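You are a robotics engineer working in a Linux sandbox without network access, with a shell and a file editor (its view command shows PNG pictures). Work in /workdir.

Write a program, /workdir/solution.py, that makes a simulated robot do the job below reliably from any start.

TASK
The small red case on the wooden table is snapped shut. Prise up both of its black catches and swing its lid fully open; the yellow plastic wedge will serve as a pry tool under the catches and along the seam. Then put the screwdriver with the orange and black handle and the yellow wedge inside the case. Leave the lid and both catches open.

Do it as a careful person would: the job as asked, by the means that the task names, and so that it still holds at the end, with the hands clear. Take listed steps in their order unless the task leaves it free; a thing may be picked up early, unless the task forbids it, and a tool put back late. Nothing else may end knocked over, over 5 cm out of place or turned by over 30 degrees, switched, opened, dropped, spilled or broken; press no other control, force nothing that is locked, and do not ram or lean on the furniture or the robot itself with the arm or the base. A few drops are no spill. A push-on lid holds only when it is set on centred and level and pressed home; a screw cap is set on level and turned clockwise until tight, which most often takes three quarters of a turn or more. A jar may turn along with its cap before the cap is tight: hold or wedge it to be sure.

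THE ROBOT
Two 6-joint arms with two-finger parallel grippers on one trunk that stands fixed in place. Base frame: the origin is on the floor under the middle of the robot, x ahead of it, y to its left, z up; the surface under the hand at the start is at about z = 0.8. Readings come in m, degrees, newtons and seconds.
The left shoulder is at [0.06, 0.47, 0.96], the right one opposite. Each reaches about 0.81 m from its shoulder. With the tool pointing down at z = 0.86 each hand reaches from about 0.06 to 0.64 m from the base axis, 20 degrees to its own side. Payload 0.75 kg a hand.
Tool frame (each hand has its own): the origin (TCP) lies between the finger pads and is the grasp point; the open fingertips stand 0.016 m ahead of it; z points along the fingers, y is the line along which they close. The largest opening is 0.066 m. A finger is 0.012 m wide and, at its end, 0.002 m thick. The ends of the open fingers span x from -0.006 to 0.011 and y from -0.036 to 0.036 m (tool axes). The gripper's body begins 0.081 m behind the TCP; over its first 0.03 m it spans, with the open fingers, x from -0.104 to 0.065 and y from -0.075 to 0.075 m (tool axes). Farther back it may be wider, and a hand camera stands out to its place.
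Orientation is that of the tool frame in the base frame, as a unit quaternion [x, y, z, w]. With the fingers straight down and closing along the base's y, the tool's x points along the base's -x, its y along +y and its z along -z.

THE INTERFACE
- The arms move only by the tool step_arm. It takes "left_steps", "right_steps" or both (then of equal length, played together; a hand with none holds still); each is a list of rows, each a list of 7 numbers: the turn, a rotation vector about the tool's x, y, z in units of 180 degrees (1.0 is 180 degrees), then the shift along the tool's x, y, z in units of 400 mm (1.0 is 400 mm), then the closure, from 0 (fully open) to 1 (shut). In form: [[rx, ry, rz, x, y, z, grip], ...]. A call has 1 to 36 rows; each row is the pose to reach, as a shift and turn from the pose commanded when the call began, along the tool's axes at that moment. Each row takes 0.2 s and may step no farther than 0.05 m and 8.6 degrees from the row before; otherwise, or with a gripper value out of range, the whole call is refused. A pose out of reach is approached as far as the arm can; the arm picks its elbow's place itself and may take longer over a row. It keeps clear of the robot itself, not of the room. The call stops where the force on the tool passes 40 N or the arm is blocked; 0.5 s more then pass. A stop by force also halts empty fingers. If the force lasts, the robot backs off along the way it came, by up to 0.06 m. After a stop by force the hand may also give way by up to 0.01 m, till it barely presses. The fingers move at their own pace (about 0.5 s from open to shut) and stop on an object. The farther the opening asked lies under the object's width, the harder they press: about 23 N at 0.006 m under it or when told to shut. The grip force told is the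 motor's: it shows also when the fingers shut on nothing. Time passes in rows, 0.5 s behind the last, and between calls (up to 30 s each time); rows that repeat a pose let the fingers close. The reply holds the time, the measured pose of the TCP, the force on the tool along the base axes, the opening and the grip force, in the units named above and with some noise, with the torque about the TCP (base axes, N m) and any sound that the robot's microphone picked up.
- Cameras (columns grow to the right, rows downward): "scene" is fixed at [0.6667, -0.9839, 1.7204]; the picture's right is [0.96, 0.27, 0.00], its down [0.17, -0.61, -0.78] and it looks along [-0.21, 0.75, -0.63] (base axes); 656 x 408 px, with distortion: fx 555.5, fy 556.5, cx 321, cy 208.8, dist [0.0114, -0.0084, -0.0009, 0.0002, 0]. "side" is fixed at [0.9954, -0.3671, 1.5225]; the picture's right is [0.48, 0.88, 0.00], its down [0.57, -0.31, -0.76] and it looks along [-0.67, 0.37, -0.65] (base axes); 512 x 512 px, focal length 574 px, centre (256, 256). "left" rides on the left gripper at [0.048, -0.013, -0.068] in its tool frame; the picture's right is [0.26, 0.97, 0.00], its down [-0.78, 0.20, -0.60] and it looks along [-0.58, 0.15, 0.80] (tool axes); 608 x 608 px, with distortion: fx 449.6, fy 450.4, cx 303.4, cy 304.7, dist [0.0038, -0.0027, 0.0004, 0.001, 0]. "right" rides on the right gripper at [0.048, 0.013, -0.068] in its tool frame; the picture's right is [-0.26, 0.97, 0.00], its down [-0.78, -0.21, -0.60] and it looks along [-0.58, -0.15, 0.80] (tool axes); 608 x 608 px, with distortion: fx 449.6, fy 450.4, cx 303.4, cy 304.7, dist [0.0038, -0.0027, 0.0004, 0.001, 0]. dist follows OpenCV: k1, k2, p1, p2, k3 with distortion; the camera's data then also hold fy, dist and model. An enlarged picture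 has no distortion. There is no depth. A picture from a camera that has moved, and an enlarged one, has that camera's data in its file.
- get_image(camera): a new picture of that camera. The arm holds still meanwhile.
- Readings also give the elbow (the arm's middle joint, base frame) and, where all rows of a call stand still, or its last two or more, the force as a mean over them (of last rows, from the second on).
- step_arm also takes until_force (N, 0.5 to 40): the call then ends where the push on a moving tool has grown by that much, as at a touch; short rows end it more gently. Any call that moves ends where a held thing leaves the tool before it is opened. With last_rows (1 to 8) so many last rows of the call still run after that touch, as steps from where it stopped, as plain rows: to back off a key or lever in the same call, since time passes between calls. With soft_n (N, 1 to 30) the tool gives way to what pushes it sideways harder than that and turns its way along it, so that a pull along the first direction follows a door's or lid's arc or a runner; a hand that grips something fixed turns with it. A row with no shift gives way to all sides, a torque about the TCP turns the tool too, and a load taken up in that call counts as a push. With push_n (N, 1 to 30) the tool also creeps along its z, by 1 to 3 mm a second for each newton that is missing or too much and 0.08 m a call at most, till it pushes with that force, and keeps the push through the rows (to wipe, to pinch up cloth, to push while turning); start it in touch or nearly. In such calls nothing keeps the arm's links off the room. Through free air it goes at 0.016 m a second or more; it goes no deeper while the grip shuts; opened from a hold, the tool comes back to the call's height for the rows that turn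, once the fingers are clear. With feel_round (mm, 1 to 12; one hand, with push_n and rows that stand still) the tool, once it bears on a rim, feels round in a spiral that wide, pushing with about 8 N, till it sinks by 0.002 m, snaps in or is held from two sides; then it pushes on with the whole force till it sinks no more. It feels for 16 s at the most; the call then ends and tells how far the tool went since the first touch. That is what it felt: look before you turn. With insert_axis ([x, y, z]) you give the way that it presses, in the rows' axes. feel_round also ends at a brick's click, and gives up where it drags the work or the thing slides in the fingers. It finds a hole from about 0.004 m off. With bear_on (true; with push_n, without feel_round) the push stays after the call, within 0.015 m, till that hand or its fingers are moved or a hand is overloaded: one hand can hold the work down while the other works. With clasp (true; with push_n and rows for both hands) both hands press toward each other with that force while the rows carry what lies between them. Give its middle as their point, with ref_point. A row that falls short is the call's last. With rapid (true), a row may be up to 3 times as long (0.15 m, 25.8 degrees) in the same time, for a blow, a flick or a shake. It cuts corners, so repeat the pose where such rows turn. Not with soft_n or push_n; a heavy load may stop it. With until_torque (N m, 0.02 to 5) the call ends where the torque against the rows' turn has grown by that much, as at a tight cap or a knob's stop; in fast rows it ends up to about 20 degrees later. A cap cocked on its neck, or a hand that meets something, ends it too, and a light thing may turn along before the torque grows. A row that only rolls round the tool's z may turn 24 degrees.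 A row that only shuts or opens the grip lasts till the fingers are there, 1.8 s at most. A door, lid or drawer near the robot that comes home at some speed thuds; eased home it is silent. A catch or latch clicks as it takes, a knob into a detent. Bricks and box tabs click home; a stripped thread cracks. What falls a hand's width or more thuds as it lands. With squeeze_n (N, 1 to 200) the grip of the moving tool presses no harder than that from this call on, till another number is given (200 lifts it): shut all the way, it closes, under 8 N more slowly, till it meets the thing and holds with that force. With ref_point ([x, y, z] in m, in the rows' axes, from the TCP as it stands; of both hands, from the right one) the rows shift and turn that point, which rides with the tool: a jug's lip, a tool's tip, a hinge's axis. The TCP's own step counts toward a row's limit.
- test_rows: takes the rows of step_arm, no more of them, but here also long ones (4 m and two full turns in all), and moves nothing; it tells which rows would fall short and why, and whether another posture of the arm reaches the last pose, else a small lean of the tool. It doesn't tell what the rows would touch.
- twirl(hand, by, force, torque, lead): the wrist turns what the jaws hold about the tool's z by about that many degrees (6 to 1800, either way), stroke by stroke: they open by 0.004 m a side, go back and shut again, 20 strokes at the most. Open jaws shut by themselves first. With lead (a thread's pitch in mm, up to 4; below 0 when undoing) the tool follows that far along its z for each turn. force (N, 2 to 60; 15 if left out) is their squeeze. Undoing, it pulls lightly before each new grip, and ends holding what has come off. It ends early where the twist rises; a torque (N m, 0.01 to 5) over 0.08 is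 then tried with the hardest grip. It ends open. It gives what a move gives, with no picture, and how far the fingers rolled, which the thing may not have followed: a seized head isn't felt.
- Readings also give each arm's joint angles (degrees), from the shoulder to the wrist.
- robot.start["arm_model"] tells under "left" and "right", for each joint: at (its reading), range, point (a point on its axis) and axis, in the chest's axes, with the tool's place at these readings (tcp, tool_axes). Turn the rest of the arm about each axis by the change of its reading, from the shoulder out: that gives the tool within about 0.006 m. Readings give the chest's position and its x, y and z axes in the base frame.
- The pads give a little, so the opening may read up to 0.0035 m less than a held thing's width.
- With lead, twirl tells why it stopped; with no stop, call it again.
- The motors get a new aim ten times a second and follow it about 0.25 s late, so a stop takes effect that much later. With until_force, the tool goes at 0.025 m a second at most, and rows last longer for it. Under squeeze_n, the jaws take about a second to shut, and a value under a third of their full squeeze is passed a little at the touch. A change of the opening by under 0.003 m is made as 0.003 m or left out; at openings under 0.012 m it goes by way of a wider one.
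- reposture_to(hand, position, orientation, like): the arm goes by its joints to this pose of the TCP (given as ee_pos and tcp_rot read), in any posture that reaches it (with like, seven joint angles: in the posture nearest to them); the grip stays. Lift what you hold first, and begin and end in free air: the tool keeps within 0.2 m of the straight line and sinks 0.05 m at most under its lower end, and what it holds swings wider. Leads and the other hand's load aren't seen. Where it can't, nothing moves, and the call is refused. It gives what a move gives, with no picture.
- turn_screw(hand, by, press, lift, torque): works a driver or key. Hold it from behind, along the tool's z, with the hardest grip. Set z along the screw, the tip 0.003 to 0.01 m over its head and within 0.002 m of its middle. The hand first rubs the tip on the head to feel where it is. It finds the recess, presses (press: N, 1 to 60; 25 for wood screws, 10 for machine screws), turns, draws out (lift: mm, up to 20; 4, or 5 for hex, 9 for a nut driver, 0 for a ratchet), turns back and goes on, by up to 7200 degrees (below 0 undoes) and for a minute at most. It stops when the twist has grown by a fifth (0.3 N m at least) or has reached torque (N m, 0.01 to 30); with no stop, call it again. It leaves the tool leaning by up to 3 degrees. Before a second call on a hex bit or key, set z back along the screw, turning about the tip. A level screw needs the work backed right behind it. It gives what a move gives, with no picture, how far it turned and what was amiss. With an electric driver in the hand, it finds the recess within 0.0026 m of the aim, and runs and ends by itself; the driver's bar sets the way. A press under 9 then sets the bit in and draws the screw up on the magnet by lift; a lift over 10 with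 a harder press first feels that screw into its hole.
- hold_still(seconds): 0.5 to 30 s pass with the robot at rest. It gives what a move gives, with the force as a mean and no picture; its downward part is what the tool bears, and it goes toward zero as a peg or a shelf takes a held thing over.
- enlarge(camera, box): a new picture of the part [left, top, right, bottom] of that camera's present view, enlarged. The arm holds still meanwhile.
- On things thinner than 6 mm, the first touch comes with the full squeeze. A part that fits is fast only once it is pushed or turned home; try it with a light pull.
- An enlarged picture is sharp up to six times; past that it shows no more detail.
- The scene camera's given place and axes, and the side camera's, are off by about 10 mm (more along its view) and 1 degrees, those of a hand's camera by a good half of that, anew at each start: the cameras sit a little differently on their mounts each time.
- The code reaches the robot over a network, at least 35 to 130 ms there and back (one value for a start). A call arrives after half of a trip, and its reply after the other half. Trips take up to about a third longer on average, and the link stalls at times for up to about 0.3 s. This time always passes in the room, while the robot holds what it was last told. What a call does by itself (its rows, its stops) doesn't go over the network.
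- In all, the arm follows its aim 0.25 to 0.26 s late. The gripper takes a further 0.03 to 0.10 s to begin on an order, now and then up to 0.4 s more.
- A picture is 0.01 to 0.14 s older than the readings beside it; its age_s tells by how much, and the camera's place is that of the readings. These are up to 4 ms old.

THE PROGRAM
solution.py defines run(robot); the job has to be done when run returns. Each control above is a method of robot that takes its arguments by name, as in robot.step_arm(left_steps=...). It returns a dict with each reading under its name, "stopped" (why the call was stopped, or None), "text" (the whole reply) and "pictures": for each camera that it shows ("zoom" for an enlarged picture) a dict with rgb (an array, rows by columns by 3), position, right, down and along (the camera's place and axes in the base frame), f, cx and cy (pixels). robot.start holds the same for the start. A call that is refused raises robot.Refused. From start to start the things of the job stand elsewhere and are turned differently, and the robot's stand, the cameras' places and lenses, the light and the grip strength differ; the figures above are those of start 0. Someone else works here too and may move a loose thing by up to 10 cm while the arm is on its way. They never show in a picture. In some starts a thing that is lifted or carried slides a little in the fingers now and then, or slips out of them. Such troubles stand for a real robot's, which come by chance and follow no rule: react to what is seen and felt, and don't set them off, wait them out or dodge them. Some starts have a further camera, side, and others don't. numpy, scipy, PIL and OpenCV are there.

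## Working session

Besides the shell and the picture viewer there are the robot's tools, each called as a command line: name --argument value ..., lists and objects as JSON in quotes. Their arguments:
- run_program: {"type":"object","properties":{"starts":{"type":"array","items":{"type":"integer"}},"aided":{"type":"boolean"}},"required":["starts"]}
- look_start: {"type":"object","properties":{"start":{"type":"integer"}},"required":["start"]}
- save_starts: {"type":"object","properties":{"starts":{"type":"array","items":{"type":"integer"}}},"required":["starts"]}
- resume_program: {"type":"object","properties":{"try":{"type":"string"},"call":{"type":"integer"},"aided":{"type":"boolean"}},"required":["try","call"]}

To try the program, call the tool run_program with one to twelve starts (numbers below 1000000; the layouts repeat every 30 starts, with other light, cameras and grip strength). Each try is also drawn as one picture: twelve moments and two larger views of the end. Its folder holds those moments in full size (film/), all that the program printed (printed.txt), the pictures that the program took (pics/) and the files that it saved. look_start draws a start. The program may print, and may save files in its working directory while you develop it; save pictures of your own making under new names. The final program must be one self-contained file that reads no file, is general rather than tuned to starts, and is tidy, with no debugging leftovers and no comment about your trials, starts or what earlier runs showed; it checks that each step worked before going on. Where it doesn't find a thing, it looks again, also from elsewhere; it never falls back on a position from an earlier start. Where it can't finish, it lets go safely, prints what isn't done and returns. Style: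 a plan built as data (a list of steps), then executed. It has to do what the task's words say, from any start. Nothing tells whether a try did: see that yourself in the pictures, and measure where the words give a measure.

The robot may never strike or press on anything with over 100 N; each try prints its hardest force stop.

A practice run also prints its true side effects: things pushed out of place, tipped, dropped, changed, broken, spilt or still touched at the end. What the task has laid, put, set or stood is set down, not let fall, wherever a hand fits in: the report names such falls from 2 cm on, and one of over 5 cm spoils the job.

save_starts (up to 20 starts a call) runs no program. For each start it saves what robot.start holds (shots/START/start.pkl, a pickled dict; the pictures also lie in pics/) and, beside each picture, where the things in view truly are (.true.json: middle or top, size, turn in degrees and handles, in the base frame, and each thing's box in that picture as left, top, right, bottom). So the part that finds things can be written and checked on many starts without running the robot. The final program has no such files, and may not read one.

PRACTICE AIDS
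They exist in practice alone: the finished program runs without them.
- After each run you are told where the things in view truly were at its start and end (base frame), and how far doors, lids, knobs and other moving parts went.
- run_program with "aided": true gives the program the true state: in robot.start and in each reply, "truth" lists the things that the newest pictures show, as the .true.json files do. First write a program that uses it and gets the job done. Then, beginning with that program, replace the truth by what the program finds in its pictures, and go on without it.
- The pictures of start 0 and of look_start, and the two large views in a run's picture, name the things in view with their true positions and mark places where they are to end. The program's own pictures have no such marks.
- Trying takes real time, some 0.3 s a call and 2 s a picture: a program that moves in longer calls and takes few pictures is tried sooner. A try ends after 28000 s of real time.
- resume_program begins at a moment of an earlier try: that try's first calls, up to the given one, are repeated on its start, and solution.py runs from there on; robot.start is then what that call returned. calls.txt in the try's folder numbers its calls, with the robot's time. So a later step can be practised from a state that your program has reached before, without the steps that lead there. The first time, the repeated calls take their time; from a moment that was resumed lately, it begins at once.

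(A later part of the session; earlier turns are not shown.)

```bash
        for angle in np.linspace(0, WIDE_OPEN[part], 33):
            found, seen = 0, 0
            for view in views:
                outline = Outline(view, case_parts(self.case, {part: angle}, []), self.scenery(part))
                if len(outline.at):
                    _, sure, visible = outline.snap(4)
                    found, seen = found + sure.sum(), seen + visible.sum()
            scores[angle] = found / (seen + 8)
        self.scores = scores
        if max(scores.values()) < 0.35:
            raise Trouble("the case's lid or catch is not to be seen")
        self.angles[part] = max(scores, key=scores.get)

'''+s[b:]
open('src/p5_world.py','w').write(s)
E
cat > src/p6_hands.py <<'E'
# ---------------------------------------------------------------- moving, finding, taking, laying down

ELBOWS = (50, 38, 27)       # how bent the elbow should stay: the straighter, the less exact


class Hands:
    def __init__(self, robot):
        self.world = World(robot)
        self.arms, self.held = self.world.arms, self.world.held
        self.left, self.right = self.arms["left"], self.arms["right"]
        self.grasped = {}

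    def balls(self, arm, pose, opening=None):
        balls = arm.balls(pose, opening or arm.opening)
        if arm.side not in self.held:
            return balls
        thing, held = self.held[arm.side]
        return np.r_[balls, moved(thing.balls, pose @ held)]

    def room(self, arm, pose):
        """How far the arm and its load would keep from the scene and the other arm."""
        other, balls = self.left if arm is self.right else self.right, self.balls(arm, pose)
        return min(room_from(balls, self.world.scenery()), room_between(balls, self.balls(other, other.pose)))

    def travel(self, arm, goal):
        """Goes to a pose in free air, by way of higher or nearer places where something is in the way."""
        ends, best = [arm.pose, goal], (-np.inf, None)
        enough = min(0.035, *(self.room(arm, pose) - 0.004 for pose in ends))
        for up, back in sorted(product((0, 0.05, 0.1, 0.16, 0.24), (0, 0.08, 0.16)), key=sum):
            stops = [shift(*up * Z - back * turn(Z, arm.bearing(pose[:3, 3]))[:3, 0]) @ pose for pose in ends]
            path = arm.joint_path(stops * bool(up or back) + [goal])
            if min(map(arm.chain.margin, path)) > min(-3, arm.chain.margin(arm.q) - 3):
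                room = min(self.room(arm, arm.chain.pose(q + arm.offsets)) for q in path)
                best = max(best, (room, path), key=lambda way: way[0])
                if room > enough:
                    break
        if best[0] < min(enough, 0.005):
            raise Trouble(f"the {arm.side} arm finds no free way")
        arm.follow(best[1], free=True)

    def park(self, *arms):
        for arm in arms:
            pose = leaning(arm.chain.shoulder + [0.3, 0, 0.13])
            if gap(arm.pose, pose)[0] > 0.03:
                self.travel(arm, pose)

    def look_at(self, arm, target, yaw, lean, towards, distance, at=(0, -0.15)):
        """A picture with the target at a place in it, from as near that pose as reach and room allow."""
        for pull in np.linspace(0, 1.6, 17):
            pose = leaning((0, 0, 0), yaw, lean + 15 * pull, towards)
            spot = apply(pose @ self.world.mount(arm.side), distance * unit(np.r_[at, 1]))
            inward = 0.06 * pull * unit((arm.chain.shoulder - target) * [1, 1, 0])
            pose = shift(*(target - spot + inward)) @ pose
            for raised in (shift(z=up) @ pose for up in (0, 0.04, 0.08)):
                if arm.margin(raised) > 3 and self.room(arm, raised) > 0.03:
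                    self.travel(arm, raised)
                    return self.world.look(arm.side)
        return None

    def spot(self, thing, views):
        """The best match for a thing in the views, as x, y and yaw, if there is a fair one."""
        height = np.vstack([solid.corners for solid in thing.body])[:, 2].max() / 2
        score, place = search(views, thing.body, lambda at: self.world.ground(at) + height, range(0, 360, 12))
        return place if score > 0.28 else None

    def fit(self, thing, view, place):
        """Fits a lying thing to a view; returns its pose, and how well that fits."""
        height = self.world.ground(apply(on_table(*place), thing.grip))
        fit = align([view], lambda x: placed(thing.solids, shift(z=height) @ on_table(*x)), place,
                    [0.02, 0.02, 15], self.world.scenery(thing.name), (26, 18, 14, 9, 6, 4))
        return fit.share * (fit.found > 30), shift(z=height) @ on_table(*fit.x)

    def sweep(self, arm):
        """Ever new views of the table: the fixed cameras' first, then the hand's."""
        yield [self.world.look(camera) for camera in self.world.fixed]
        side = np.sign(arm.chain.shoulder[1])
        for x, y in ((0.35, 0.22), (0.55, 0.22), (0.3, 0.0), (0.5, 0.0), (0.35, 0.42), (0.55, 0.42)):
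            target = np.array([x, side * y, TABLE])
            view = self.look_at(arm, target, arm.bearing(target) + 180, 25, arm.bearing(target), 0.36)
            if view is not None:
                yield [view]

    def find(self, thing):
        """Finds where a thing lies; a find counts once it has been seen from close by."""
        arm, world = self.arms[thing.side], self.world
        world.lying.pop(thing.name, None)
        middle = np.vstack([solid.corners for solid in thing.body]).mean(axis=0)
        for views in self.sweep(arm):
            place = self.spot(thing, views)
            for side in (-90, 90):
                if place is None:
                    break
                target = apply(on_table(*place), middle)
                bearing, target = arm.bearing(target), target + world.ground(target) * Z
                yaw = bearing + (place[2] - bearing) % 180 + side - 90 * (side > 0)
                view = self.look_at(arm, target, yaw, 5, bearing, 0.26)
                place = None if view is None else self.spot(thing, [view])
                if place is not None:
                    turned = np.r_[apply(on_table(*place), 2 * middle)[:2], place[2] + 180]
                    share, pose = max((self.fit(thing, view, guess) for guess in (place, turned)),
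                                      key=lambda fit: fit[0])
                    if share > 0.55:
                        world.lying[thing.name] = thing, pose
                        return pose
        raise Trouble(f"the {thing.name} is not to be found")

    def fits_in(self, thing, pose, elbow):
        """Whether the hand can come down to a pose at a lying thing, with its fingers a little open."""
        arm, scenery = self.arms[thing.side], self.world.scenery(thing.name)
        poses = shift(z=0.008) @ pose, shift(z=0.08) @ pose
        if min(arm.joints(p)[2] for p in poses) < elbow or arm.margin(*poses) < 3:
            return False
        return min(room_from(arm.balls(p, thing.width + 0.014), scenery) for p in poses) > 0.003

    def holds(self, thing, lying, elbow):
        """Poses of the tool in the thing's frame by which it can be taken, the most upright first."""
        leans = product((0, 10, -10, 20, -20, 30, -30), np.array([0, 0.5, -0.5, 1, -1]) * thing.roll,
                        (0,) if thing is WEDGE else (0, 180))
        for pitch, roll, flip in sorted(leans, key=lambda lean: abs(lean[0]) + 20 * abs(lean[1]) / thing.roll):
            hold = shift(*thing.grip) @ turn(X, roll) @ turn(Y, pitch) @ leaning((0, 0, 0), flip)
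            hold = hold @ shift(z=thing.depth - FINGERTIP)
            hold = hold @ shift(z=min(0, fingertips(hold, thing.width + 0.012)[:, 2].min() - 0.0005))
            if self.fits_in(thing, lying @ hold, elbow):
                yield hold

    def layings(self, thing, held, spots, elbow):
        """Poses of the tool in the case's frame that lay a held thing on one of the spots."""
        leans = [(0, 0), (0, 15), (0, -15), (0, 30), (0, -30)] if thing is SCREWDRIVER else sorted(
            product((0, 8, -8, 16, -16), (0, 10, -10, 20, -20)), key=norm)
        for spot, (pitch, roll) in product(spots, leans):
            lying = spot @ turn(X, roll, thing.grip) @ turn(Y, pitch, thing.grip)
            points = [apply(lying, solid.corners) for solid in thing.solids]
            lowest = np.vstack(points + [fingertips(lying @ inv(held), thing.width)])[:, 2].min()
            pose = shift(z=spot[2, 3] - lowest) @ lying @ inv(held)
            if self.fits_in(thing, self.world.case @ pose, elbow):
                yield pose

    def choose_hold(self, thing, lying, spots):
        for elbow in ELBOWS:
            for hold in self.holds(thing, lying, elbow):
                if spots is None or next(self.layings(thing, inv(hold), spots[:25], elbow), None) is not None:
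                    return hold
        if spots is None:
            raise Trouble(f"the {thing.name} cannot be taken where it lies")
        return self.choose_hold(thing, lying, None)

    def take(self, thing, spots=None):
        """Finds a thing and takes it up, if need be so that it can be laid on one of the spots."""
        arm, world = self.arms[thing.side], self.world
        arm.closure = 1 - (thing.width + 0.016) / WIDEST
        lying = self.find(thing)
        hold = self.choose_hold(thing, lying, spots)
        self.travel(arm, shift(z=0.09) @ lying @ hold)
        for height in (0.045, 0.016):
            arm.settle(shift(z=height) @ lying @ hold)
            share, seen = self.fit(thing, world.look(arm.side), [*lying[:2, 3], heading(lying[:3, 0])])
            if share < 0.4 or gap(seen, lying)[0] > 0.012:
                raise Trouble(f"the {thing.name} is not where it was")
            lying = seen if height > 0.03 else lying
        arm.line(lying @ hold, step=0.005)
        arm.open_to(0)
        del world.lying[thing.name]
        self.grasped[arm.side] = inv(hold)
        self.held[arm.side] = thing, inv(hold)
        arm.line(shift(z=0.03) @ lying @ hold, step=0.008)
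        self.check_hold(thing)
        arm.line(shift(z=0.09) @ lying @ hold)

    def check_hold(self, thing):
        """Sees how a thing sits in the fingers; returns how far its ends are from where they were."""
        arm, world = self.arms[thing.side], self.world
        view = world.look(arm.side, hide_held=False)
        if not thing.width - 0.008 < arm.opening < thing.width + 0.005:
            raise Trouble(f"the {thing.name} is not in the fingers")
        tool, before = view.pose @ inv(world.mount(arm.side)), self.held[arm.side][1]
        near = view.cover([apply(tool @ before, thing.solids[0].corners)], 25) & (view.clear > 0)
        view.colour[near & (view.light > 0.7) & (view.colour[..., 0] < 0.04)] = thing.solids[0].colour

        def slid(x):
            return self.grasped[arm.side] @ shift(*x[:3]) @ turn(Y, x[3], thing.grip) @ turn(Z, x[4], thing.grip)

        fit = align([view], lambda x: placed(thing.solids, tool @ slid(x)), np.zeros(5),
                    [0.008, 0.001, 0.0015, 12, 1], world.scenery(), (40, 30, 24, 16, 9, 6, 4))
        if fit.share < 0.4:
            raise Trouble(f"the {thing.name} sits badly in the fingers")
        self.held[arm.side] = thing, slid(fit.x)
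        ends = thing.balls[[0, -1], :3]
        return norm(apply(slid(fit.x), ends) - apply(before, ends), axis=1).max()

    def free_spots(self, thing, views, corners, height, sample):
        """Poses in the case's frame at which a thing would lie on bare ground, the roomiest first.

        The ground lies between two corners, and has about the colour of the sample's box.
        """
        cell = 0.003

        def seen(view, box):
            xs, ys = (np.arange(low, high, cell) for low, high in zip(*box))
            grid = np.stack(np.meshgrid(xs, ys, [height]), axis=-1)[:, :, 0]
            pixels = view.pixels(apply(self.world.case, grid))
            return View.sample(view.colour, pixels), View.sample(view.clear, pixels) > 0.99, grid

        bare, covered = False, False
        for view in views:
            usual = np.median(seen(view, sample)[0], axis=(0, 1))
            colour, clear, grid = seen(view, corners)
            same = norm(colour - usual, axis=2) < 0.45 * norm(usual)
            bare, covered = bare | (clear & same), covered | (clear & ~same)
        room = cv2.distanceTransform(np.pad(bare & ~covered, 1).astype(np.uint8), cv2.DIST_L2, 5) * cell
        fingers = [(thing.grip[0], way * (thing.width / 2 + 0.005), 0, 0.006) for way in (1, -1)]
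        places, spots = grid[::2, ::2].reshape(-1, 3), []
        for yaw in range(0, 360, 10):
            balls = moved(np.r_[thing.balls, fingers], turn(Z, yaw))
            cells = (places[:, None, :2] + balls[:, :2] - corners[0]) / cell + 1
            spare = (View.sample(room, cells) - balls[:, 3]).min(axis=1)
            spots += [(spare[i], shift(*places[i]) @ turn(Z, yaw)) for i in np.argsort(-spare)[:8]]
        return [spot for spare, spot in sorted(spots, key=lambda spot: -spot[0]) if spare > 0]

    def lay(self, thing, spots):
        """Lays the held thing on the first of the spots that the hand gets to."""
        arm, world = self.arms[thing.side], self.world
        for _ in range(3):
            held = self.held[arm.side][1]
            options = (pose for some, elbow in product((spots[:25], spots[25:]), ELBOWS)
                       for pose in self.layings(thing, held, some, elbow))
            pose = next(options, None)
            if pose is None:
                raise Trouble(f"there is no place for the {thing.name}")
            self.travel(arm, shift(z=0.07) @ world.case @ pose)
            world.sight_case(world.look(arm.side))
            if self.check_hold(thing) < 0.006:
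                break
        arm.settle(shift(z=0.015) @ world.case @ pose)
        arm.line(shift(z=-0.002) @ world.case @ pose, step=0.005)
        world.lying[thing.name] = thing, arm.pose @ self.held.pop(arm.side)[1]
        arm.open_to(thing.width + 0.012)
        arm.line(shift(z=0.025) @ arm.pose, step=0.008)
        arm.line(shift(z=0.06) @ arm.pose, free=True)


E
cat > src/p7_job.py <<'E'
# ---------------------------------------------------------------- the job

# Views for calibration: the tool's yaw, lean and its heading (both from the arm's bearing), distance.
CALIBRATION_VIEWS = [(-140, 45, 15, 0.28), (-70, 15, -35, 0.25), (0, -10, 0, 0.30),
                     (65, 25, 45, 0.30), (115, 35, -25, 0.24), (150, 55, 0, 0.30)]
INSIDE = np.array([[-0.088, -0.119], [0.09, 0.12]])         # corners in the case's frame
BESIDE = np.array([[-0.08, 0.15], [0.16, 0.3]])
IN_FRONT = np.array([[-0.15, -0.05], [-0.11, 0.05]])
SWEPT = [block((-160, -94), (-100, 100), (0, 75), GREY), block((-190, -94), (-40, 20), (0, 75), GREY)]


class Job(Hands):
    def survey(self):
        world = self.world
        views = [world.look(camera) for camera in world.slots]
        if not world.search_case(views):
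            raise Trouble("the case is not in sight")
        for view in views:
            view.pose = world.camera_pose(view, world.state)
            world.sight_case(view)

    def calibrate(self, side):
        arm, world, found = self.arms[side], self.world, 0
        self.park(self.left if side == "right" else self.right)
        for yaw, lean, towards, distance in CALIBRATION_VIEWS:
            target = apply(world.case, [0, 0, 0.05])
            bearing = arm.bearing(target)
            view = self.look_at(arm, target, bearing + yaw, lean, bearing + towards, distance)
            found += view is not None and world.sight_case(view)
        self.park(arm)
        if found < 4:
            raise Trouble(f"the {side} arm could not be calibrated")

    def check_case(self, view, but=None):
        """Makes sure that the case is where it is thought to be, or else looks for it again."""
        world = self.world
        if view is None or not world.sight_case(view, but):
            world.doubt_case(0.04, 10)
            for camera in world.fixed:
                world.sight_case(world.look(camera), but)
            raise Trouble("the case is not where it was")
        return view

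    def clear_way(self):
        """Lays the screwdriver beside the case if it is where the catches or the wedge will go."""
        def in_the_way():
            balls = moved(SCREWDRIVER.balls, shift(z=0.02) @ self.find(SCREWDRIVER))
            return room_from(balls, placed(SWEPT, self.world.case)) < 0.002

        if "left" in self.held or in_the_way():
            target = apply(self.world.case, [0, 0.12, 0])
            views = [self.look_at(self.left, target, yaw, 25, yaw - 180, 0.36) for yaw in (100, 160)]
            spots = self.free_spots(SCREWDRIVER, [view for view in views if view], BESIDE, 0, IN_FRONT)
            if "left" not in self.held:
                self.take(SCREWDRIVER, spots)
            self.lay(SCREWDRIVER, spots)
            if in_the_way():
                raise Trouble("the screwdriver is in the way of the catches")
        self.park(self.left)

    def have_wedge(self):
        if "right" not in self.held:
            self.take(WEDGE)

    def tip_in_case(self):
        return (inv(self.world.case) @ self.right.pose @ self.held["right"][1])[:3, 3]

    # ------------------------------------------------------------ catches

    def prying(self, side, way, angle, back=0.0, up=0.0):
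        """The right tool's pose with a corner of the wedge's tip under the hook of a catch at an angle."""
        tilt, roll, yaw = way
        tilt, roll = max(tilt, 15 + 0.375 * angle), roll * (1 - angle / 160)
        place = apply(opened(side, angle), [-0.088 - 0.006 * min(1, angle / 20), 0, 0.068 - angle * 5e-5])
        corner = shift(*place + [back, -0.011 * cos(roll), up]) @ turn(Z, yaw) @ turn(X, roll)
        wedge = corner @ turn(Z, 180) @ turn(Y, tilt) @ shift(y=-0.011)
        return self.world.case @ wedge @ inv(self.held["right"][1])

    def choose_pry(self, side):
        """The wedge's tilt, roll and yaw: as square to the catch as the arm's reach allows."""
        ways = sorted(product((25, 30, 35), range(0, 50, 5), (0, 10, 20)),
                      key=lambda way: way[0] + way[1] + 0.7 * way[2])
        for elbow, way in product((55, 45, 35, 26), ways):
            poses = [self.prying(side, way, angle, 0.012) for angle in (0, 40, 80)]
            if self.right.joints(poses[0])[2] > elbow and self.right.margin(*poses) > 2:
                return way
        raise Trouble(f"the {side} catch is out of reach")

    def choose_press(self, side, avoid):
        """A pose of the left hand with both fingertips on the lid, as near the catch's line as can be."""
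        arm, scenery = self.left, self.world.scenery()
        options = product(np.linspace(-0.045, 0.075, 7), np.linspace(-0.1, 0.1, 11), (15, 28, 40),
                          range(-140, -20, 20), (0, 180))
        options = sorted(options, key=lambda o: abs(o[1] - CATCH_Y[side]) - 0.2 * o[0] + o[2] / 4000)
        for x, y, lean, towards, flip in options:
            tips = np.array([x, y]) + np.outer([1, -1], [sin(towards), -cos(towards)]) * 0.034
            if (np.abs(tips) > [0.082, 0.114]).any():
                continue
            pose = leaning((x, y, LID_TOP + 0.003 * sin(lean)), towards + flip, lean, towards)
            pose = self.world.case @ pose @ shift(z=-FINGERTIP)
            q = arm.joints(pose)
            if q[2] > 42 and arm.chain.margin(q) > 2:
                balls = arm.balls(pose, WIDEST)
                if room_between(balls, avoid) > 0.015 and room_from(balls[6:], scenery) > 0.006:
                    return pose
        raise Trouble("the left hand finds no place to hold the case down")

    def brace(self, hold, pull):
        """Presses the case down, and sideways against the wedge's pull, where the arm is softest."""
        sideways = turn(Z, self.left.bearing(hold[:3, 3]))[:3, 1]
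        self.left.press(hold, pull * sideways - 21 * Z, FINGERTIP * Z)

    def snap_catch(self, side, way, hold):
        """Pushes the tip under the hook, harder and harder until the catch gives."""
        arm, tip = self.right, self.held["right"][1][:3, 3]
        along = -apply(turn(Z, self.world.state[2]) @ turn(Y, 5 - way[0]), X)
        arm.line(self.prying(side, way, 0, 0.01, 0.002), self.prying(side, way, 0, 0, 0.002),
                 step=0.004, push=(2 * along, tip))
        start, first = arm.pose, self.tip_in_case()
        for force in range(6, 33, 3):
            if force > 12:
                self.brace(hold, force / 2 - 2)
            arm.press(start, force * along, tip, sliding=True)
            slid = gap(self.left.pose, hold)[0]
            if slid > 0.012:
                raise Trouble("the case slides")
            if first[0] - self.tip_in_case()[0] > 0.008 + 1.5 * slid:
                return
        raise Trouble(f"the {side} catch does not give")

    def look_at_catch(self, side):
        arm, world = self.right, self.world
        target = apply(world.case, [-0.115, CATCH_Y[side], 0.05])
        view = self.look_at(arm, target, 180, 35, arm.bearing(target) / 2, 0.26, (0.3, -0.42))
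        world.read_angle([self.check_case(view, side)], side)
        return world.angles[side]

    def open_catch(self, side):
        arm, world = self.right, self.world
        self.have_wedge()
        angle = self.look_at_catch(side)
        if angle > 68:
            return
        self.check_hold(WEDGE)
        way = self.choose_pry(side)
        ready = self.prying(side, way, 0, 0.03, 0.025)
        arc = [self.prying(side, way, a) for a in (0, 20, 50, 80)]
        hold = self.choose_press(side, np.vstack([self.balls(arm, pose) for pose in [ready] + arc]))
        self.travel(arm, ready)
        self.left.closure = 0
        self.travel(self.left, shift(0, 0.02, 0.05) @ hold)
        self.left.settle(shift(z=0.015) @ hold)
        self.left.line(shift(z=-0.002) @ hold, step=0.005)
        hold, way_out = self.left.pose, [ready]
        try:
            self.brace(hold, 4)
            world.sight_case(world.look("right"))
            self.check_hold(WEDGE)
            arm.settle(self.prying(side, way, 0, 0.018, 0.007))
            way_out = [self.prying(side, way, 0, 0.018, 0.007), ready]
            if angle < 10:
                self.snap_catch(side, way, hold)
            arc = [self.prying(side, way, a) for a in np.arange(max(angle - 10, 20), 89, 4)]
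            arm.line(*arc, step=0.01, rest=5)
            way_out = [self.prying(side, way, 75, 0.008, 0.012), self.prying(side, way, 70, 0.01, 0.06)]
        finally:
            arm.line(*way_out, free=True)
            self.left.press(hold, -0.1 * Z, FINGERTIP * Z)
            self.left.line(shift(z=0.03) @ hold, shift(0, 0.03, 0.06) @ hold, free=True)
        self.park(self.left)
        if self.look_at_catch(side) <= 68:
            raise Trouble(f"the {side} catch is not open")

    # ------------------------------------------------------------ lid

    def lifting(self, way, angle, back=0.0, up=0.0):
        """The right tool's pose with a corner of the wedge's tip under the lip of the lid at an angle.

        As the lid comes upright, the wedge's underside takes over and pushes the lid's rim.
        """
        pitch, yaw = min(15 + 1.5 * angle, way[0]), way[1] * min(1, angle / 80)
        slant = angle + np.degrees(np.arctan2(sin(pitch), cos(pitch) * cos(yaw)))
        aside = 0.0108 * np.tan(np.radians(np.clip(slant - 90, 0, 65)))
        place = apply(opened("lid", angle), [-0.092 - aside - back, -0.025, 0.052 + up])
        wedge = shift(*place) @ turn(Z, yaw) @ turn(Y, -pitch) @ shift(y=0.011)
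        return self.world.case @ wedge @ inv(self.held["right"][1])

    def choose_lift(self):
        """The wedge's last pitch and yaw: as square to the lid as the arm's reach allows."""
        for elbow, way in product(ELBOWS, sorted(product((55, 62, 70), (10, 20, 30, 40)), key=sum)):
            poses = [self.lifting(way, angle) for angle in (0, 30, 60, 85, 106)]
            if min(self.right.joints(pose)[2] for pose in poses) > elbow and self.right.margin(*poses) > 2:
                return way
        raise Trouble("the lid is out of reach")

    def look_at_lid(self):
        views = [self.world.look(camera) for camera in self.world.fixed]
        self.world.read_angle(views, "lid")
        return self.world.angles["lid"]

    def open_lid(self):
        arm, world = self.right, self.world
        self.have_wedge()
        self.park(arm)
        angle = self.look_at_lid()
        if angle > 98:
            return
        angle *= angle > 5
        self.check_case(self.look_at(arm, apply(world.case, [-0.09, 0, 0.05]), 0, -5, 0, 0.28, (0.1, -0.45)))
        way = self.choose_lift()
        self.travel(arm, shift(z=0.05) @ self.lifting(way, angle, 0.03, -0.008))
        self.check_hold(WEDGE)
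        arm.line(self.lifting(way, angle, 0.03, -0.008), free=True)
        arm.settle(self.lifting(way, angle, 0.016, -0.008))
        arm.line(self.lifting(way, angle, 0, -0.008), step=0.004)
        arm.line(*[self.lifting(way, a) for a in np.linspace(angle, 106, 36)], step=0.012)
        world.angles["lid"] = WIDE_OPEN["lid"]
        arm.line(shift(-0.08, -0.03, 0.01) @ arm.pose, free=True)
        self.park(arm)
        if self.look_at_lid() <= 98:
            raise Trouble("the lid is not open")

    # ------------------------------------------------------------ putting away

    def look_inside(self, arm):
        target, views = apply(self.world.case, [0, 0, FLOOR]), []
        for yaw in (-20, 20):
            bearing = arm.bearing(target)
            at = (0.3, -0.42) if arm.side in self.held else (0, -0.15)
            views.append(self.check_case(self.look_at(arm, target, 180 + bearing / 2 + yaw, 35, bearing / 2, 0.3, at)))
        return views

    def is_inside(self, thing):
        balls = moved(thing.balls, inv(self.world.case) @ self.find(thing))
        return (balls[:, :2] > INSIDE[0]).all() and (balls[:, :2] < INSIDE[1]).all()

    def put_inside(self, thing):
        arm = self.arms[thing.side]
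        self.park(self.left if arm is self.right else self.right)
        spots = self.free_spots(thing, self.look_inside(arm), INSIDE, FLOOR, INSIDE)
        if arm.side in self.held:
            self.check_hold(thing)
        else:
            self.take(thing, spots)
        self.lay(thing, spots)
        if not self.is_inside(thing):
            raise Trouble(f"the {thing.name} is not inside")
        self.park(arm)

    def back_off(self):
        """After trouble: lets go of what is not properly held, and lifts both hands clear."""
        for side, arm in self.arms.items():
            if side in self.held and arm.opening < self.held[side][0].width - 0.008:
                del self.held[side]
            if side not in self.held:
                arm.open_to(min(WIDEST, max(0.04, arm.opening + 0.008)))
            if self.room(arm, arm.pose) < 0.03:
                arm.line(shift(z=0.06) @ arm.pose @ shift(z=-0.02), free=True)
        self.park(*self.arms.values())


PLAN = [("find the case", Job.survey),
        ("calibrate the left arm", Job.calibrate, "left"),
        ("calibrate the right arm", Job.calibrate, "right"),
        ("clear the way of the catches", Job.clear_way),
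        ("take the wedge", Job.have_wedge),
        ("prise up the right catch", Job.open_catch, "right"),
        ("prise up the left catch", Job.open_catch, "left"),
        ("swing the lid open", Job.open_lid),
        ("put the screwdriver inside", Job.put_inside, SCREWDRIVER),
        ("put the wedge inside", Job.put_inside, WEDGE)]
E
rm src/p6_job.py
python - <<'E'
s=open('/workdir/dev/harness.py').read()
a=s.index('def save(job')
s=s[:a]+'''def save(job,P,name):
    j=copy.deepcopy(job,{id(P):None}); pickle.dump((j,P.n),open(f'state_{name}.pkl','wb'))
def run(robot,resume=None,plan=None,flags={},tries=3,last=99):
    out=open('out.txt','w',buffering=1); keep=sys.stdout; sys.stdout=out; t0=time.time()
    try:
        B=build(); vars(B).update(flags); P=Proxy(robot); patch(B,P); first=0
        if resume:
            job,P.n=pickle.load(open(f'/workdir/runs/{resume[0]}/state_{resume[1]}.pkl','rb')); first=resume[2] if len(resume)>2 else resume[1] if isinstance(resume[1],int) else 0
            w=job.world; w.robot=P
            for a in job.arms.values(): a.robot=P; a.both=job.arms
            if not hasattr(w,'lying'): w.lying={}; w.held['right']=(B.WEDGE,w.held['right'][1]); job.grasped={'right':B.inv(B.leaning((-.048,0,.0165)))}
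            for d in (w.held,w.lying):
                for k,(t,T) in d.items(): d[k]=(B.WEDGE if t.name=='wedge' else B.SCREWDRIVER,T)
        else: job=B.Job(P)
        B.PROXY=P; B.SAVE=lambda name:(save(job,P,name),print(f'== saved {name} at call {P.n}'))
        steps=list(enumerate(B.PLAN))[first:last]
        if plan is not None: steps=[(first+i,s) for i,s in enumerate(plan)]
        for i,step in steps:
            save(job,P,i); print(f'== step {i} {step[0] if not callable(step) else step.__name__} at call {P.n}, t {P.last["time"]:.0f} real {time.time()-t0:.0f}s')
            if callable(step): step(job,B,P); continue
            for k in range(tries):
                try: step[1](job,*step[2:]); break
                except B.Trouble as e:
                    where=[f'{f.name}:{f.lineno}' for f in traceback.extract_tb(e.__traceback__) if 'built' in f.filename]
                    print(f'!! step {i} call {P.n}:',e,where); print(f'!! step {i} call {P.n}:',str(e)[:60],file=keep); job.back_off()
            else: print('GAVE UP at',step[0],file=keep); print('GAVE UP'); break
        save(job,P,i+1); print(f'== end {i+1} at call {P.n}, real {time.time()-t0:.0f}s')
    except Exception: traceback.print_exc(file=out); print(traceback.format_exc()[-300:],file=keep)
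    finally: sys.stdout=keep
'''
s=s.replace("print('    angle',part,self.angles[part],round(r,2),state(P)","print('    angle',part,self.angles[part],state(P)")
s=s.replace("drawfit(B,views[0],self.case_parts()))","drawfit(B,views[0],B.case_parts(self.case,self.angles)))")
s=s.replace('''    def align(views,build,guess,spread,**k):
        f=oa(views,build,guess,spread,**k)''','''    def align(views,build,guess,spread,*a,**k):
        f=oa(views,build,guess,spread,*a,**k)''')
s=s.replace("drawfit(B,views[0],build(f.x)))","drawfit(B,views[0],build(f.x),*a[:1]))").replace("def drawfit(B,view,parts):","def drawfit(B,view,parts,among=()):").replace("o=B.Outline(view,parts)","o=B.Outline(view,parts,among)")
s=s.replace("angles=dict(self.angles),","angles=dict(self.angles),held={k:T for k,(t,T) in self.held.items()},")
open('/workdir/dev/harness.py','w').write(s)
E
cat > dev/t15.py <<'E'
from load import *
import types
vs=[getview(f'runs/019_start6/views/{c}_left.pkl') for c in (140,142)]
H=types.SimpleNamespace(world=types.SimpleNamespace(case=on_table(*vs[0].d['state'][:3])))
for th in (SCREWDRIVER,WEDGE):
    t=time.time(); sp=Hands.free_spots(H,th,vs,INSIDE,FLOOR,INSIDE); print(len(sp),time.time()-t)
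    print([(round(p[0,3]*1000),round(p[1,3]*1000),round(heading(p[:3,0]))) for p in sp[:40]])
for c in (148,150,152,155,158):
    v=getview(f'runs/019_start6/views/{c}_left.pkl'); t=time.time()
    r=search([v],HANDLE,lambda a:.016,range(0,360,12)); t1=time.time()-t
    f=align([v],lambda x:placed(SCREWDRIVER.solids,on_table(*x)),r[1],[.02,.02,15],(),(26,18,14,9,6,4))
    print(c,r,round(t1,2),f.found,round(f.share,2),f.x,apply(on_table(*f.x),[.056,0,0]))
E
python dev/t15.py
```

```text
84 0.030913352966308594
[(50, 61, -80), (50, -59, 80), (56, 61, -90), (44, -65, 80), (50, -65, 80), (56, -59, 80), (56, -53, 80), (56, -65, 80), (56, -41, 80), (56, -47, 80), (56, 49, -80), (56, 55, -80), (56, 61, -80), (56, 43, -80), (26, -65, 70), (56, -65, 90), (50, -65, 90), (56, 37, -80), (50, 55, -80), (56, -59, 90), (32, -65, 70), (44, 61, -80), (56, 55, -90), (-52, 61, -100), (-52, 67, -100), (-58, 61, -100), (-58, 67, -100), (-58, 55, -100), (-58, 49, -100), (32, 67, -70), (50, 67, -90), (56, 67, -90), (62, -59, 100), (62, -65, 100), (62, 67, -100), (62, 61, -100), (56, -53, 90), (50, 61, -90), (32, -59, 70), (62, -47, 90)]
288 0.016855239868164062
[(-58, 67, -170), (-64, 67, -170), (-58, 61, -160), (38, 85, 10), (26, 85, 10), (32, 85, 10), (-64, 85, 170), (-64, 61, -160), (20, 85, 10), (-46, 85, 170), (20, -95, -120), (-58, 73, 180), (32, 73, 0), (-64, 73, 180), (-58, 85, 170), (44, 85, 10), (-52, 67, -170), (2, -89, -140), (38, 73, 0), (14, 85, 10), (32, 79, 10), (44, 73, 0), (-52, 73, 180), (38, 79, 10), (-52, 85, 170), (8, -95, -130), (26, 91, 20), (32, 91, 20), (20, 91, 20), (14, 91, 20), (38, 91, 20), (62, -29, 50), (62, -53, 30), (-52, 61, -160), (62, -41, 40), (2, -95, -140), (-4, -95, -140), (62, -23, 60), (44, 79, 0), (32, 79, 0)]
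148 (np.float32(0.53168666), array([  0.276,   0.22 , 336.   ])) 0.34 82 0.6 [  0.276   0.221 343.801] [0.329 0.206 0.8  ]
150 (np.float32(0.4318746), array([  0.276,   0.22 , 168.   ])) 0.34 26 0.45 [  0.275   0.222 161.382] [0.222 0.239 0.8  ]
152 (np.float32(0.6850837), array([  0.27 ,   0.223, 348.   ])) 0.35 94 0.63 [  0.272   0.222 344.48 ] [0.326 0.207 0.8  ]
155 (np.float32(0.48043045), array([  0.273,   0.22 , 168.   ])) 0.35 11 0.18 [  0.275   0.22  163.93 ] [0.221 0.236 0.8  ]
158 (np.float32(0.66470516), array([  0.267,   0.223, 348.   ])) 0.36 71 0.59 [  0.273   0.222 344.713] [0.327 0.207 0.8  ]
```

```bash
cd /workdir; ls; wc -l src/*.py; cat src/p1_geom.py src/p2_arm.py
```

```text
dev
pics
runs
shots
solution.py
src
start0
  105 src/p1_geom.py
  210 src/p2_arm.py
  138 src/p3_shapes.py
  200 src/p4_vision.py
  145 src/p5_world.py
  240 src/p6_hands.py
  271 src/p7_job.py
 1309 total
"""Prises the red case open with the wedge and lays the screwdriver and the wedge inside.

Lengths are in metres and angles in degrees. Poses are 4x4 matrices. Both arms are first
calibrated on the case with their own cameras, so that "world" poses are true ones and not
what the motors read.
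"""
from collections import namedtuple
from itertools import product

import cv2
import numpy as np
from numpy.linalg import inv, norm
from scipy.spatial import ConvexHull
from scipy.spatial.transform import Rotation

X, Y, Z = np.eye(3)
TABLE = 0.8


class Trouble(Exception):
    """A step did not work."""


# ---------------------------------------------------------------- geometry

def sin(degrees):
    return np.sin(np.radians(degrees))


def cos(degrees):
    return np.cos(np.radians(degrees))


def wrap(degrees):
    return (degrees + 180) % 360 - 180


def unit(v):
    return v / (norm(v, axis=-1, keepdims=True) + 1e-12)


def shift(x=0.0, y=0.0, z=0.0):
    pose = np.eye(4)
    pose[:3, 3] = x, y, z
    return pose


def frame(rotation, position=(0, 0, 0)):
    pose = shift(*position)
    pose[:3, :3] = rotation
    return pose


def turn(axis, degrees, about=np.zeros(3)):
    """The motion that turns about an axis through a point."""
    rotation = cv2.Rodrigues(np.asarray(axis, float) * np.radians(degrees))[0]
    return frame(rotation, about - rotation @ about)


def from_vector(v):
    """A pose from a rotation vector (radians) and a shift."""
    return frame(cv2.Rodrigues(np.asarray(v[:3], float))[0], v[3:])


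def to_vector(pose):
    return np.r_[Rotation.from_matrix(pose[:3, :3]).as_rotvec(), pose[:3, 3]]


def apply(pose, points):
    return np.asarray(points, float) @ pose[:3, :3].T + pose[:3, 3]


def gap(a, b):
    """Distance and angle between two poses."""
    v = to_vector(inv(a) @ b)
    return norm(v[3:]), np.degrees(norm(v[:3]))


def between(a, b, step):
    """Poses on the straight way from a to b, without a."""
    distance, angle = gap(a, b)
    count = int(max(distance / step, angle / min(7.5, 400 * step))) + 1
    v = to_vector(inv(a) @ b)
    return [a @ from_vector(v * (i + 1) / count) for i in range(count)]


def angle_about(axis, a, b):
    """The turn about the axis that takes direction a to direction b."""
    return np.degrees(np.arctan2(axis @ np.cross(a, b), a @ b - (a @ axis) * (b @ axis)))


def heading(v):
    return np.degrees(np.arctan2(v[1], v[0]))


def on_table(x, y, yaw):
    return shift(x, y, TABLE) @ turn(Z, yaw)


def leaning(position, yaw=0.0, lean=0.0, towards=0.0):
    """A tool pose with fingers down and its -x along yaw, then tipped to point towards a heading."""
    down = turn(Z, yaw) @ turn(Y, 180)
    return shift(*position) @ turn([sin(towards), -cos(towards), 0], lean) @ down


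# ---------------------------------------------------------------- arms

class Chain:
    """Forward and inverse kinematics of one arm, whose last three axes meet in the wrist."""

    def __init__(self, start, side):
        model = start["arm_model"][side]
        chest = frame(np.transpose(start["chest axes"]), start["chest position"])
        used = [i for i, (low, high) in enumerate(model["range"]) if high > low]
        self.limits = np.array(model["range"])[used]
        self.axes = unit(np.array(model["axis"])[used] @ chest[:3, :3].T)
        self.points = apply(chest, np.array(model["point"])[used])
        axes = Rotation.from_matrix(np.transpose(model["tool_axes"])).as_matrix()
        self.tool = chest @ frame(axes, model["tcp"])
        self.tool, self.axes, self.points = self.place(-np.array(model["at"])[used])
        self.shoulder, self.elbow, self.wrist = self.points[[1, 2, 4]]
        self.wrist_in_tool = apply(inv(self.tool), self.wrist)

    def place(self, q):
        """The tool's pose, and the joints' axes and places, at these joint angles."""
        motion, axes, points = np.eye(4), [], []
        for axis, point, angle in zip(self.axes, self.points, q):
            axes.append(motion[:3, :3] @ axis)
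            points.append(apply(motion, point))
            motion = motion @ turn(axis, angle, point)
        return motion @ self.tool, np.array(axes), np.array(points)

    def pose(self, q):
        return self.place(q)[0]

    def torques(self, q, force, point):
        _, axes, points = self.place(q)
        return np.cross(axes, point - points) @ force

    def joints(self, pose):
        """The joint angles for a pose, elbow up; the arm is stretched where it is too far."""
        a = self.axes
        upper, fore = self.elbow - self.shoulder, self.wrist - self.elbow
        reach = apply(pose, self.wrist_in_tool) - self.shoulder
        q0 = angle_about(a[0], np.cross(a[1], Z), reach)
        bend = (reach @ reach - upper @ upper - fore @ fore) / (2 * norm(upper) * norm(fore))
        q2 = np.degrees(np.arccos(np.clip(bend, -1, 1))) - angle_about(a[2], upper, fore)
        q1 = angle_about(a[1], upper + apply(turn(a[2], q2), fore), apply(turn(a[0], -q0), reach))
        rest = inv(turn(a[0], q0) @ turn(a[1], q1) @ turn(a[2], q2))[:3, :3]
        rest = rest @ pose[:3, :3] @ self.tool[:3, :3].T
        last = rest @ a[5]
        q4 = np.degrees(np.arccos(np.clip(last @ a[3], -1, 1)))
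        q3 = angle_about(a[3], apply(turn(a[4], q4), a[5]), last)
        q5 = angle_about(a[5], a[4], (turn(a[3], q3) @ turn(a[4], q4))[:3, :3].T @ rest @ a[4])
        return np.array([q0, q1, q2, q3, q4, q5])

    def margin(self, q):
        """How many degrees these joint angles keep from limits and singular postures."""
        low = np.maximum(self.limits[:, 0] + 2, [-180, -180, 24, -180, 10, -180])
        return min((q - low).min(), (self.limits[:, 1] - 2 - q).min())


class Arm:
    """Moves one hand to true poses, making up for the offsets, give and friction of its joints."""

    STIFFNESS = np.array([2.8, 2.5, 4.5, 1.0, 1.7, 0.4])    # N m of friction per degree of lag
    FIRMER = np.array([1.0, 1.55, 1.55, 1.2, 1.2, 1.0])     # how much stiffer against a load

    def __init__(self, robot, side, both):
        self.robot, self.side, self.both = robot, side, both
        self.chain = Chain(robot.start, side)
        self.offsets = np.zeros(6)                          # true less read joint angles
        self.friction = np.array([[0.3, 2.0, 1.5, 0.12, 0.4, 0.07],         # while a joint rises
                                  [-0.3, -3.2, -2.0, -0.12, -0.4, -0.07]])  # and while it falls
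        self.closure = 0.0
        self.read(robot.start)
        self.start_over()

    def read(self, reply):
        def reading(name):
            return reply.get(f"{self.side}_{name}")

        pose = frame(Rotation.from_quat(reading("tcp_rot")).as_matrix(), reading("ee_pos"))
        self.q = self.chain.joints(pose)
        steady = None if reply.get("stopped") else reading("mean force")
        self.force = np.array(steady or reading("wrist_force"))
        self.opening = reading("opening")
        _, axes, points = self.chain.place(self.q)
        self.effort = -np.cross(axes, points[4] - points) @ self.force - axes @ reading("moment")

    def start_over(self):
        self.aim = self.chain.pose(self.likely_aim())

    def sag(self, q):
        """How far the joints give under the part of the arm's weight that is not made up for."""
        pose, axes, points = self.chain.place(q)
        torques = np.cross(axes, apply(pose, -0.1 * Z) - points) @ (-3.5 * Z)
        torques[1] += np.cross(axes[1], points[2] - points[1]) @ (-4.0 * Z)
        return torques / self.STIFFNESS

    def aim_for(self, q, drag, push=None):
        """What to command so as to be at q, against friction and with a force at a point of the tool."""
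        if push is not None:
            drag = drag + self.chain.torques(q, push[0], apply(self.chain.pose(q), push[1])) / self.FIRMER
        return q - self.sag(q) + drag / self.STIFFNESS

    def likely_aim(self):
        return self.aim_for(self.q, self.effort)

    @property
    def pose(self):
        return self.chain.pose(self.q + self.offsets)

    def joints(self, pose):
        return self.chain.joints(pose) - self.offsets

    def margin(self, *poses):
        return min(self.chain.margin(self.joints(pose)) for pose in poses)

    def bearing(self, point):
        return heading(point - self.chain.shoulder)

    def balls(self, pose, opening):
        """Balls (x, y, z, radius) that hold the hand and the arm; the fingers come first."""
        fingers = [(x, side * (opening / 2 + y), z, radius)
                   for x, y, z, radius in FINGER_BALLS for side in (1, -1)]
        _, _, points = self.chain.place(self.chain.joints(pose))
        links = np.r_[np.linspace(points[4], points[2], 7)[1:], np.linspace(points[2], points[1], 6)[1:]]
        return np.r_[moved(np.array(fingers + HAND_BALLS), pose), np.c_[links, np.full(len(links), 0.04)]]

    def command(self, aims, rest=2):
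        """Plays commanded joint angles as rows. A stop resets the commanded poses of both arms."""
        poses = []
        for q in aims:
            last, pose = poses[-1] if poses else self.aim, self.chain.pose(q)
            distance, angle = gap(last, pose)
            poses += [pose] if distance < 0.049 and angle < 8.4 else between(last, pose, 0.045)
        poses += [poses[-1] if poses else self.aim] * rest
        for first in range(0, len(poses), 36):
            part = poses[first:first + 36]
            rows = [to_vector(inv(self.aim) @ pose) / np.repeat([np.pi, 0.4], 3) for pose in part]
            rows = [row.tolist() + [float(self.closure)] for row in rows]
            reply = self.robot.step_arm(**{f"{self.side}_steps": rows})
            self.aim = part[-1]
            for arm in self.both.values():
                arm.read(reply)
                if reply["stopped"]:
                    arm.start_over()
            if reply["stopped"]:
                raise Trouble(reply["stopped"])
            if any("out of reach" in key for key in reply):
                self.start_over()
                raise Trouble(f"the {self.side} hand fell short")

    def follow(self, path, push=None, rest=2, free=False):
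        """Goes through joint angles, each commanded ahead by the friction of its direction.

        A move that ends in free air also teaches the friction and where the command really lies.
        """
        last = ([self.q] + path)[-2]
        if np.abs(path[-1] - last).max() > 1.5:
            path = path[:-1] + [last + part * (path[-1] - last) for part in (0.6, 0.9, 1)]
        rising, falling = self.friction
        drag = (self.chain.joints(self.aim) - self.q + self.sag(self.q)) * self.STIFFNESS
        drag, aims, origin = np.clip(drag, falling, rising), [], self.q
        for last, q in zip([origin] + path, path):
            drag += (np.where(q > last, rising, falling) - drag) * np.minimum(1, np.abs(q - last) / 0.15)
            aims.append(self.aim_for(q, drag, push))
        self.command(aims, rest)
        if free and gap(self.pose, self.chain.pose(q + self.offsets))[0] > 0.012:
            self.start_over()
        elif free and self.q[2] > 50:
            self.aim = self.chain.pose((aims[-1] + self.likely_aim()) / 2)
            taught = np.isclose(drag, self.friction, rtol=0.02) & (np.abs(self.q - origin) > 1)
            self.friction += 0.3 * taught * np.clip(self.effort - self.friction, 0.4 * falling, 0.4 * rising)

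    def line(self, *poses, step=0.02, **options):
        """Goes straight from pose to pose."""
        way = [self.pose]
        for pose in poses:
            way += between(way[-1], pose, step)
        path = [self.joints(pose) for pose in way[1:]]
        if min(self.chain.margin(q) for q in path) < min(-6, self.chain.margin(self.q) - 1):
            raise Trouble(f"the {self.side} hand cannot reach that far")
        self.follow(path, **options)

    def joint_path(self, poses):
        """A way through poses by the joints, which takes the wrist the right way round."""
        path = [self.q]
        for goal in map(self.joints, poses):
            count = int(max(np.abs(goal - path[-1]) / [4, 4, 6, 7, 7, 7])) + 1
            path += list(np.linspace(path[-1], goal, count + 1)[1:])
        return path[1:]

    def press(self, pose, force, point, sliding=False):
        """Presses at a pose with a force that acts at a point of the tool.

        Where the hand is to slide on with the force, part of the joints' friction is added.
        """
        q, ahead = self.joints(pose), self.joints(shift(*0.001 * unit(force)) @ pose)
        drag = sliding * np.where(ahead > q, *self.friction) * np.clip((34 - norm(force)) / 27, 0, 1)
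        aim = self.aim_for(q, drag, (force, point))
        self.command(np.linspace(self.chain.joints(self.aim), aim, 4)[1:])

    def settle(self, pose):
        """Goes straight to a pose in free air, and once more if it ends up off."""
        self.line(pose, step=0.012, free=True)
        if gap(self.pose, pose)[0] > 0.003:
            self.line(pose, free=True)

    def open_to(self, width):
        self.closure = float(np.clip(1 - width / WIDEST, 0, 1))
        self.command([], rest=2)
```

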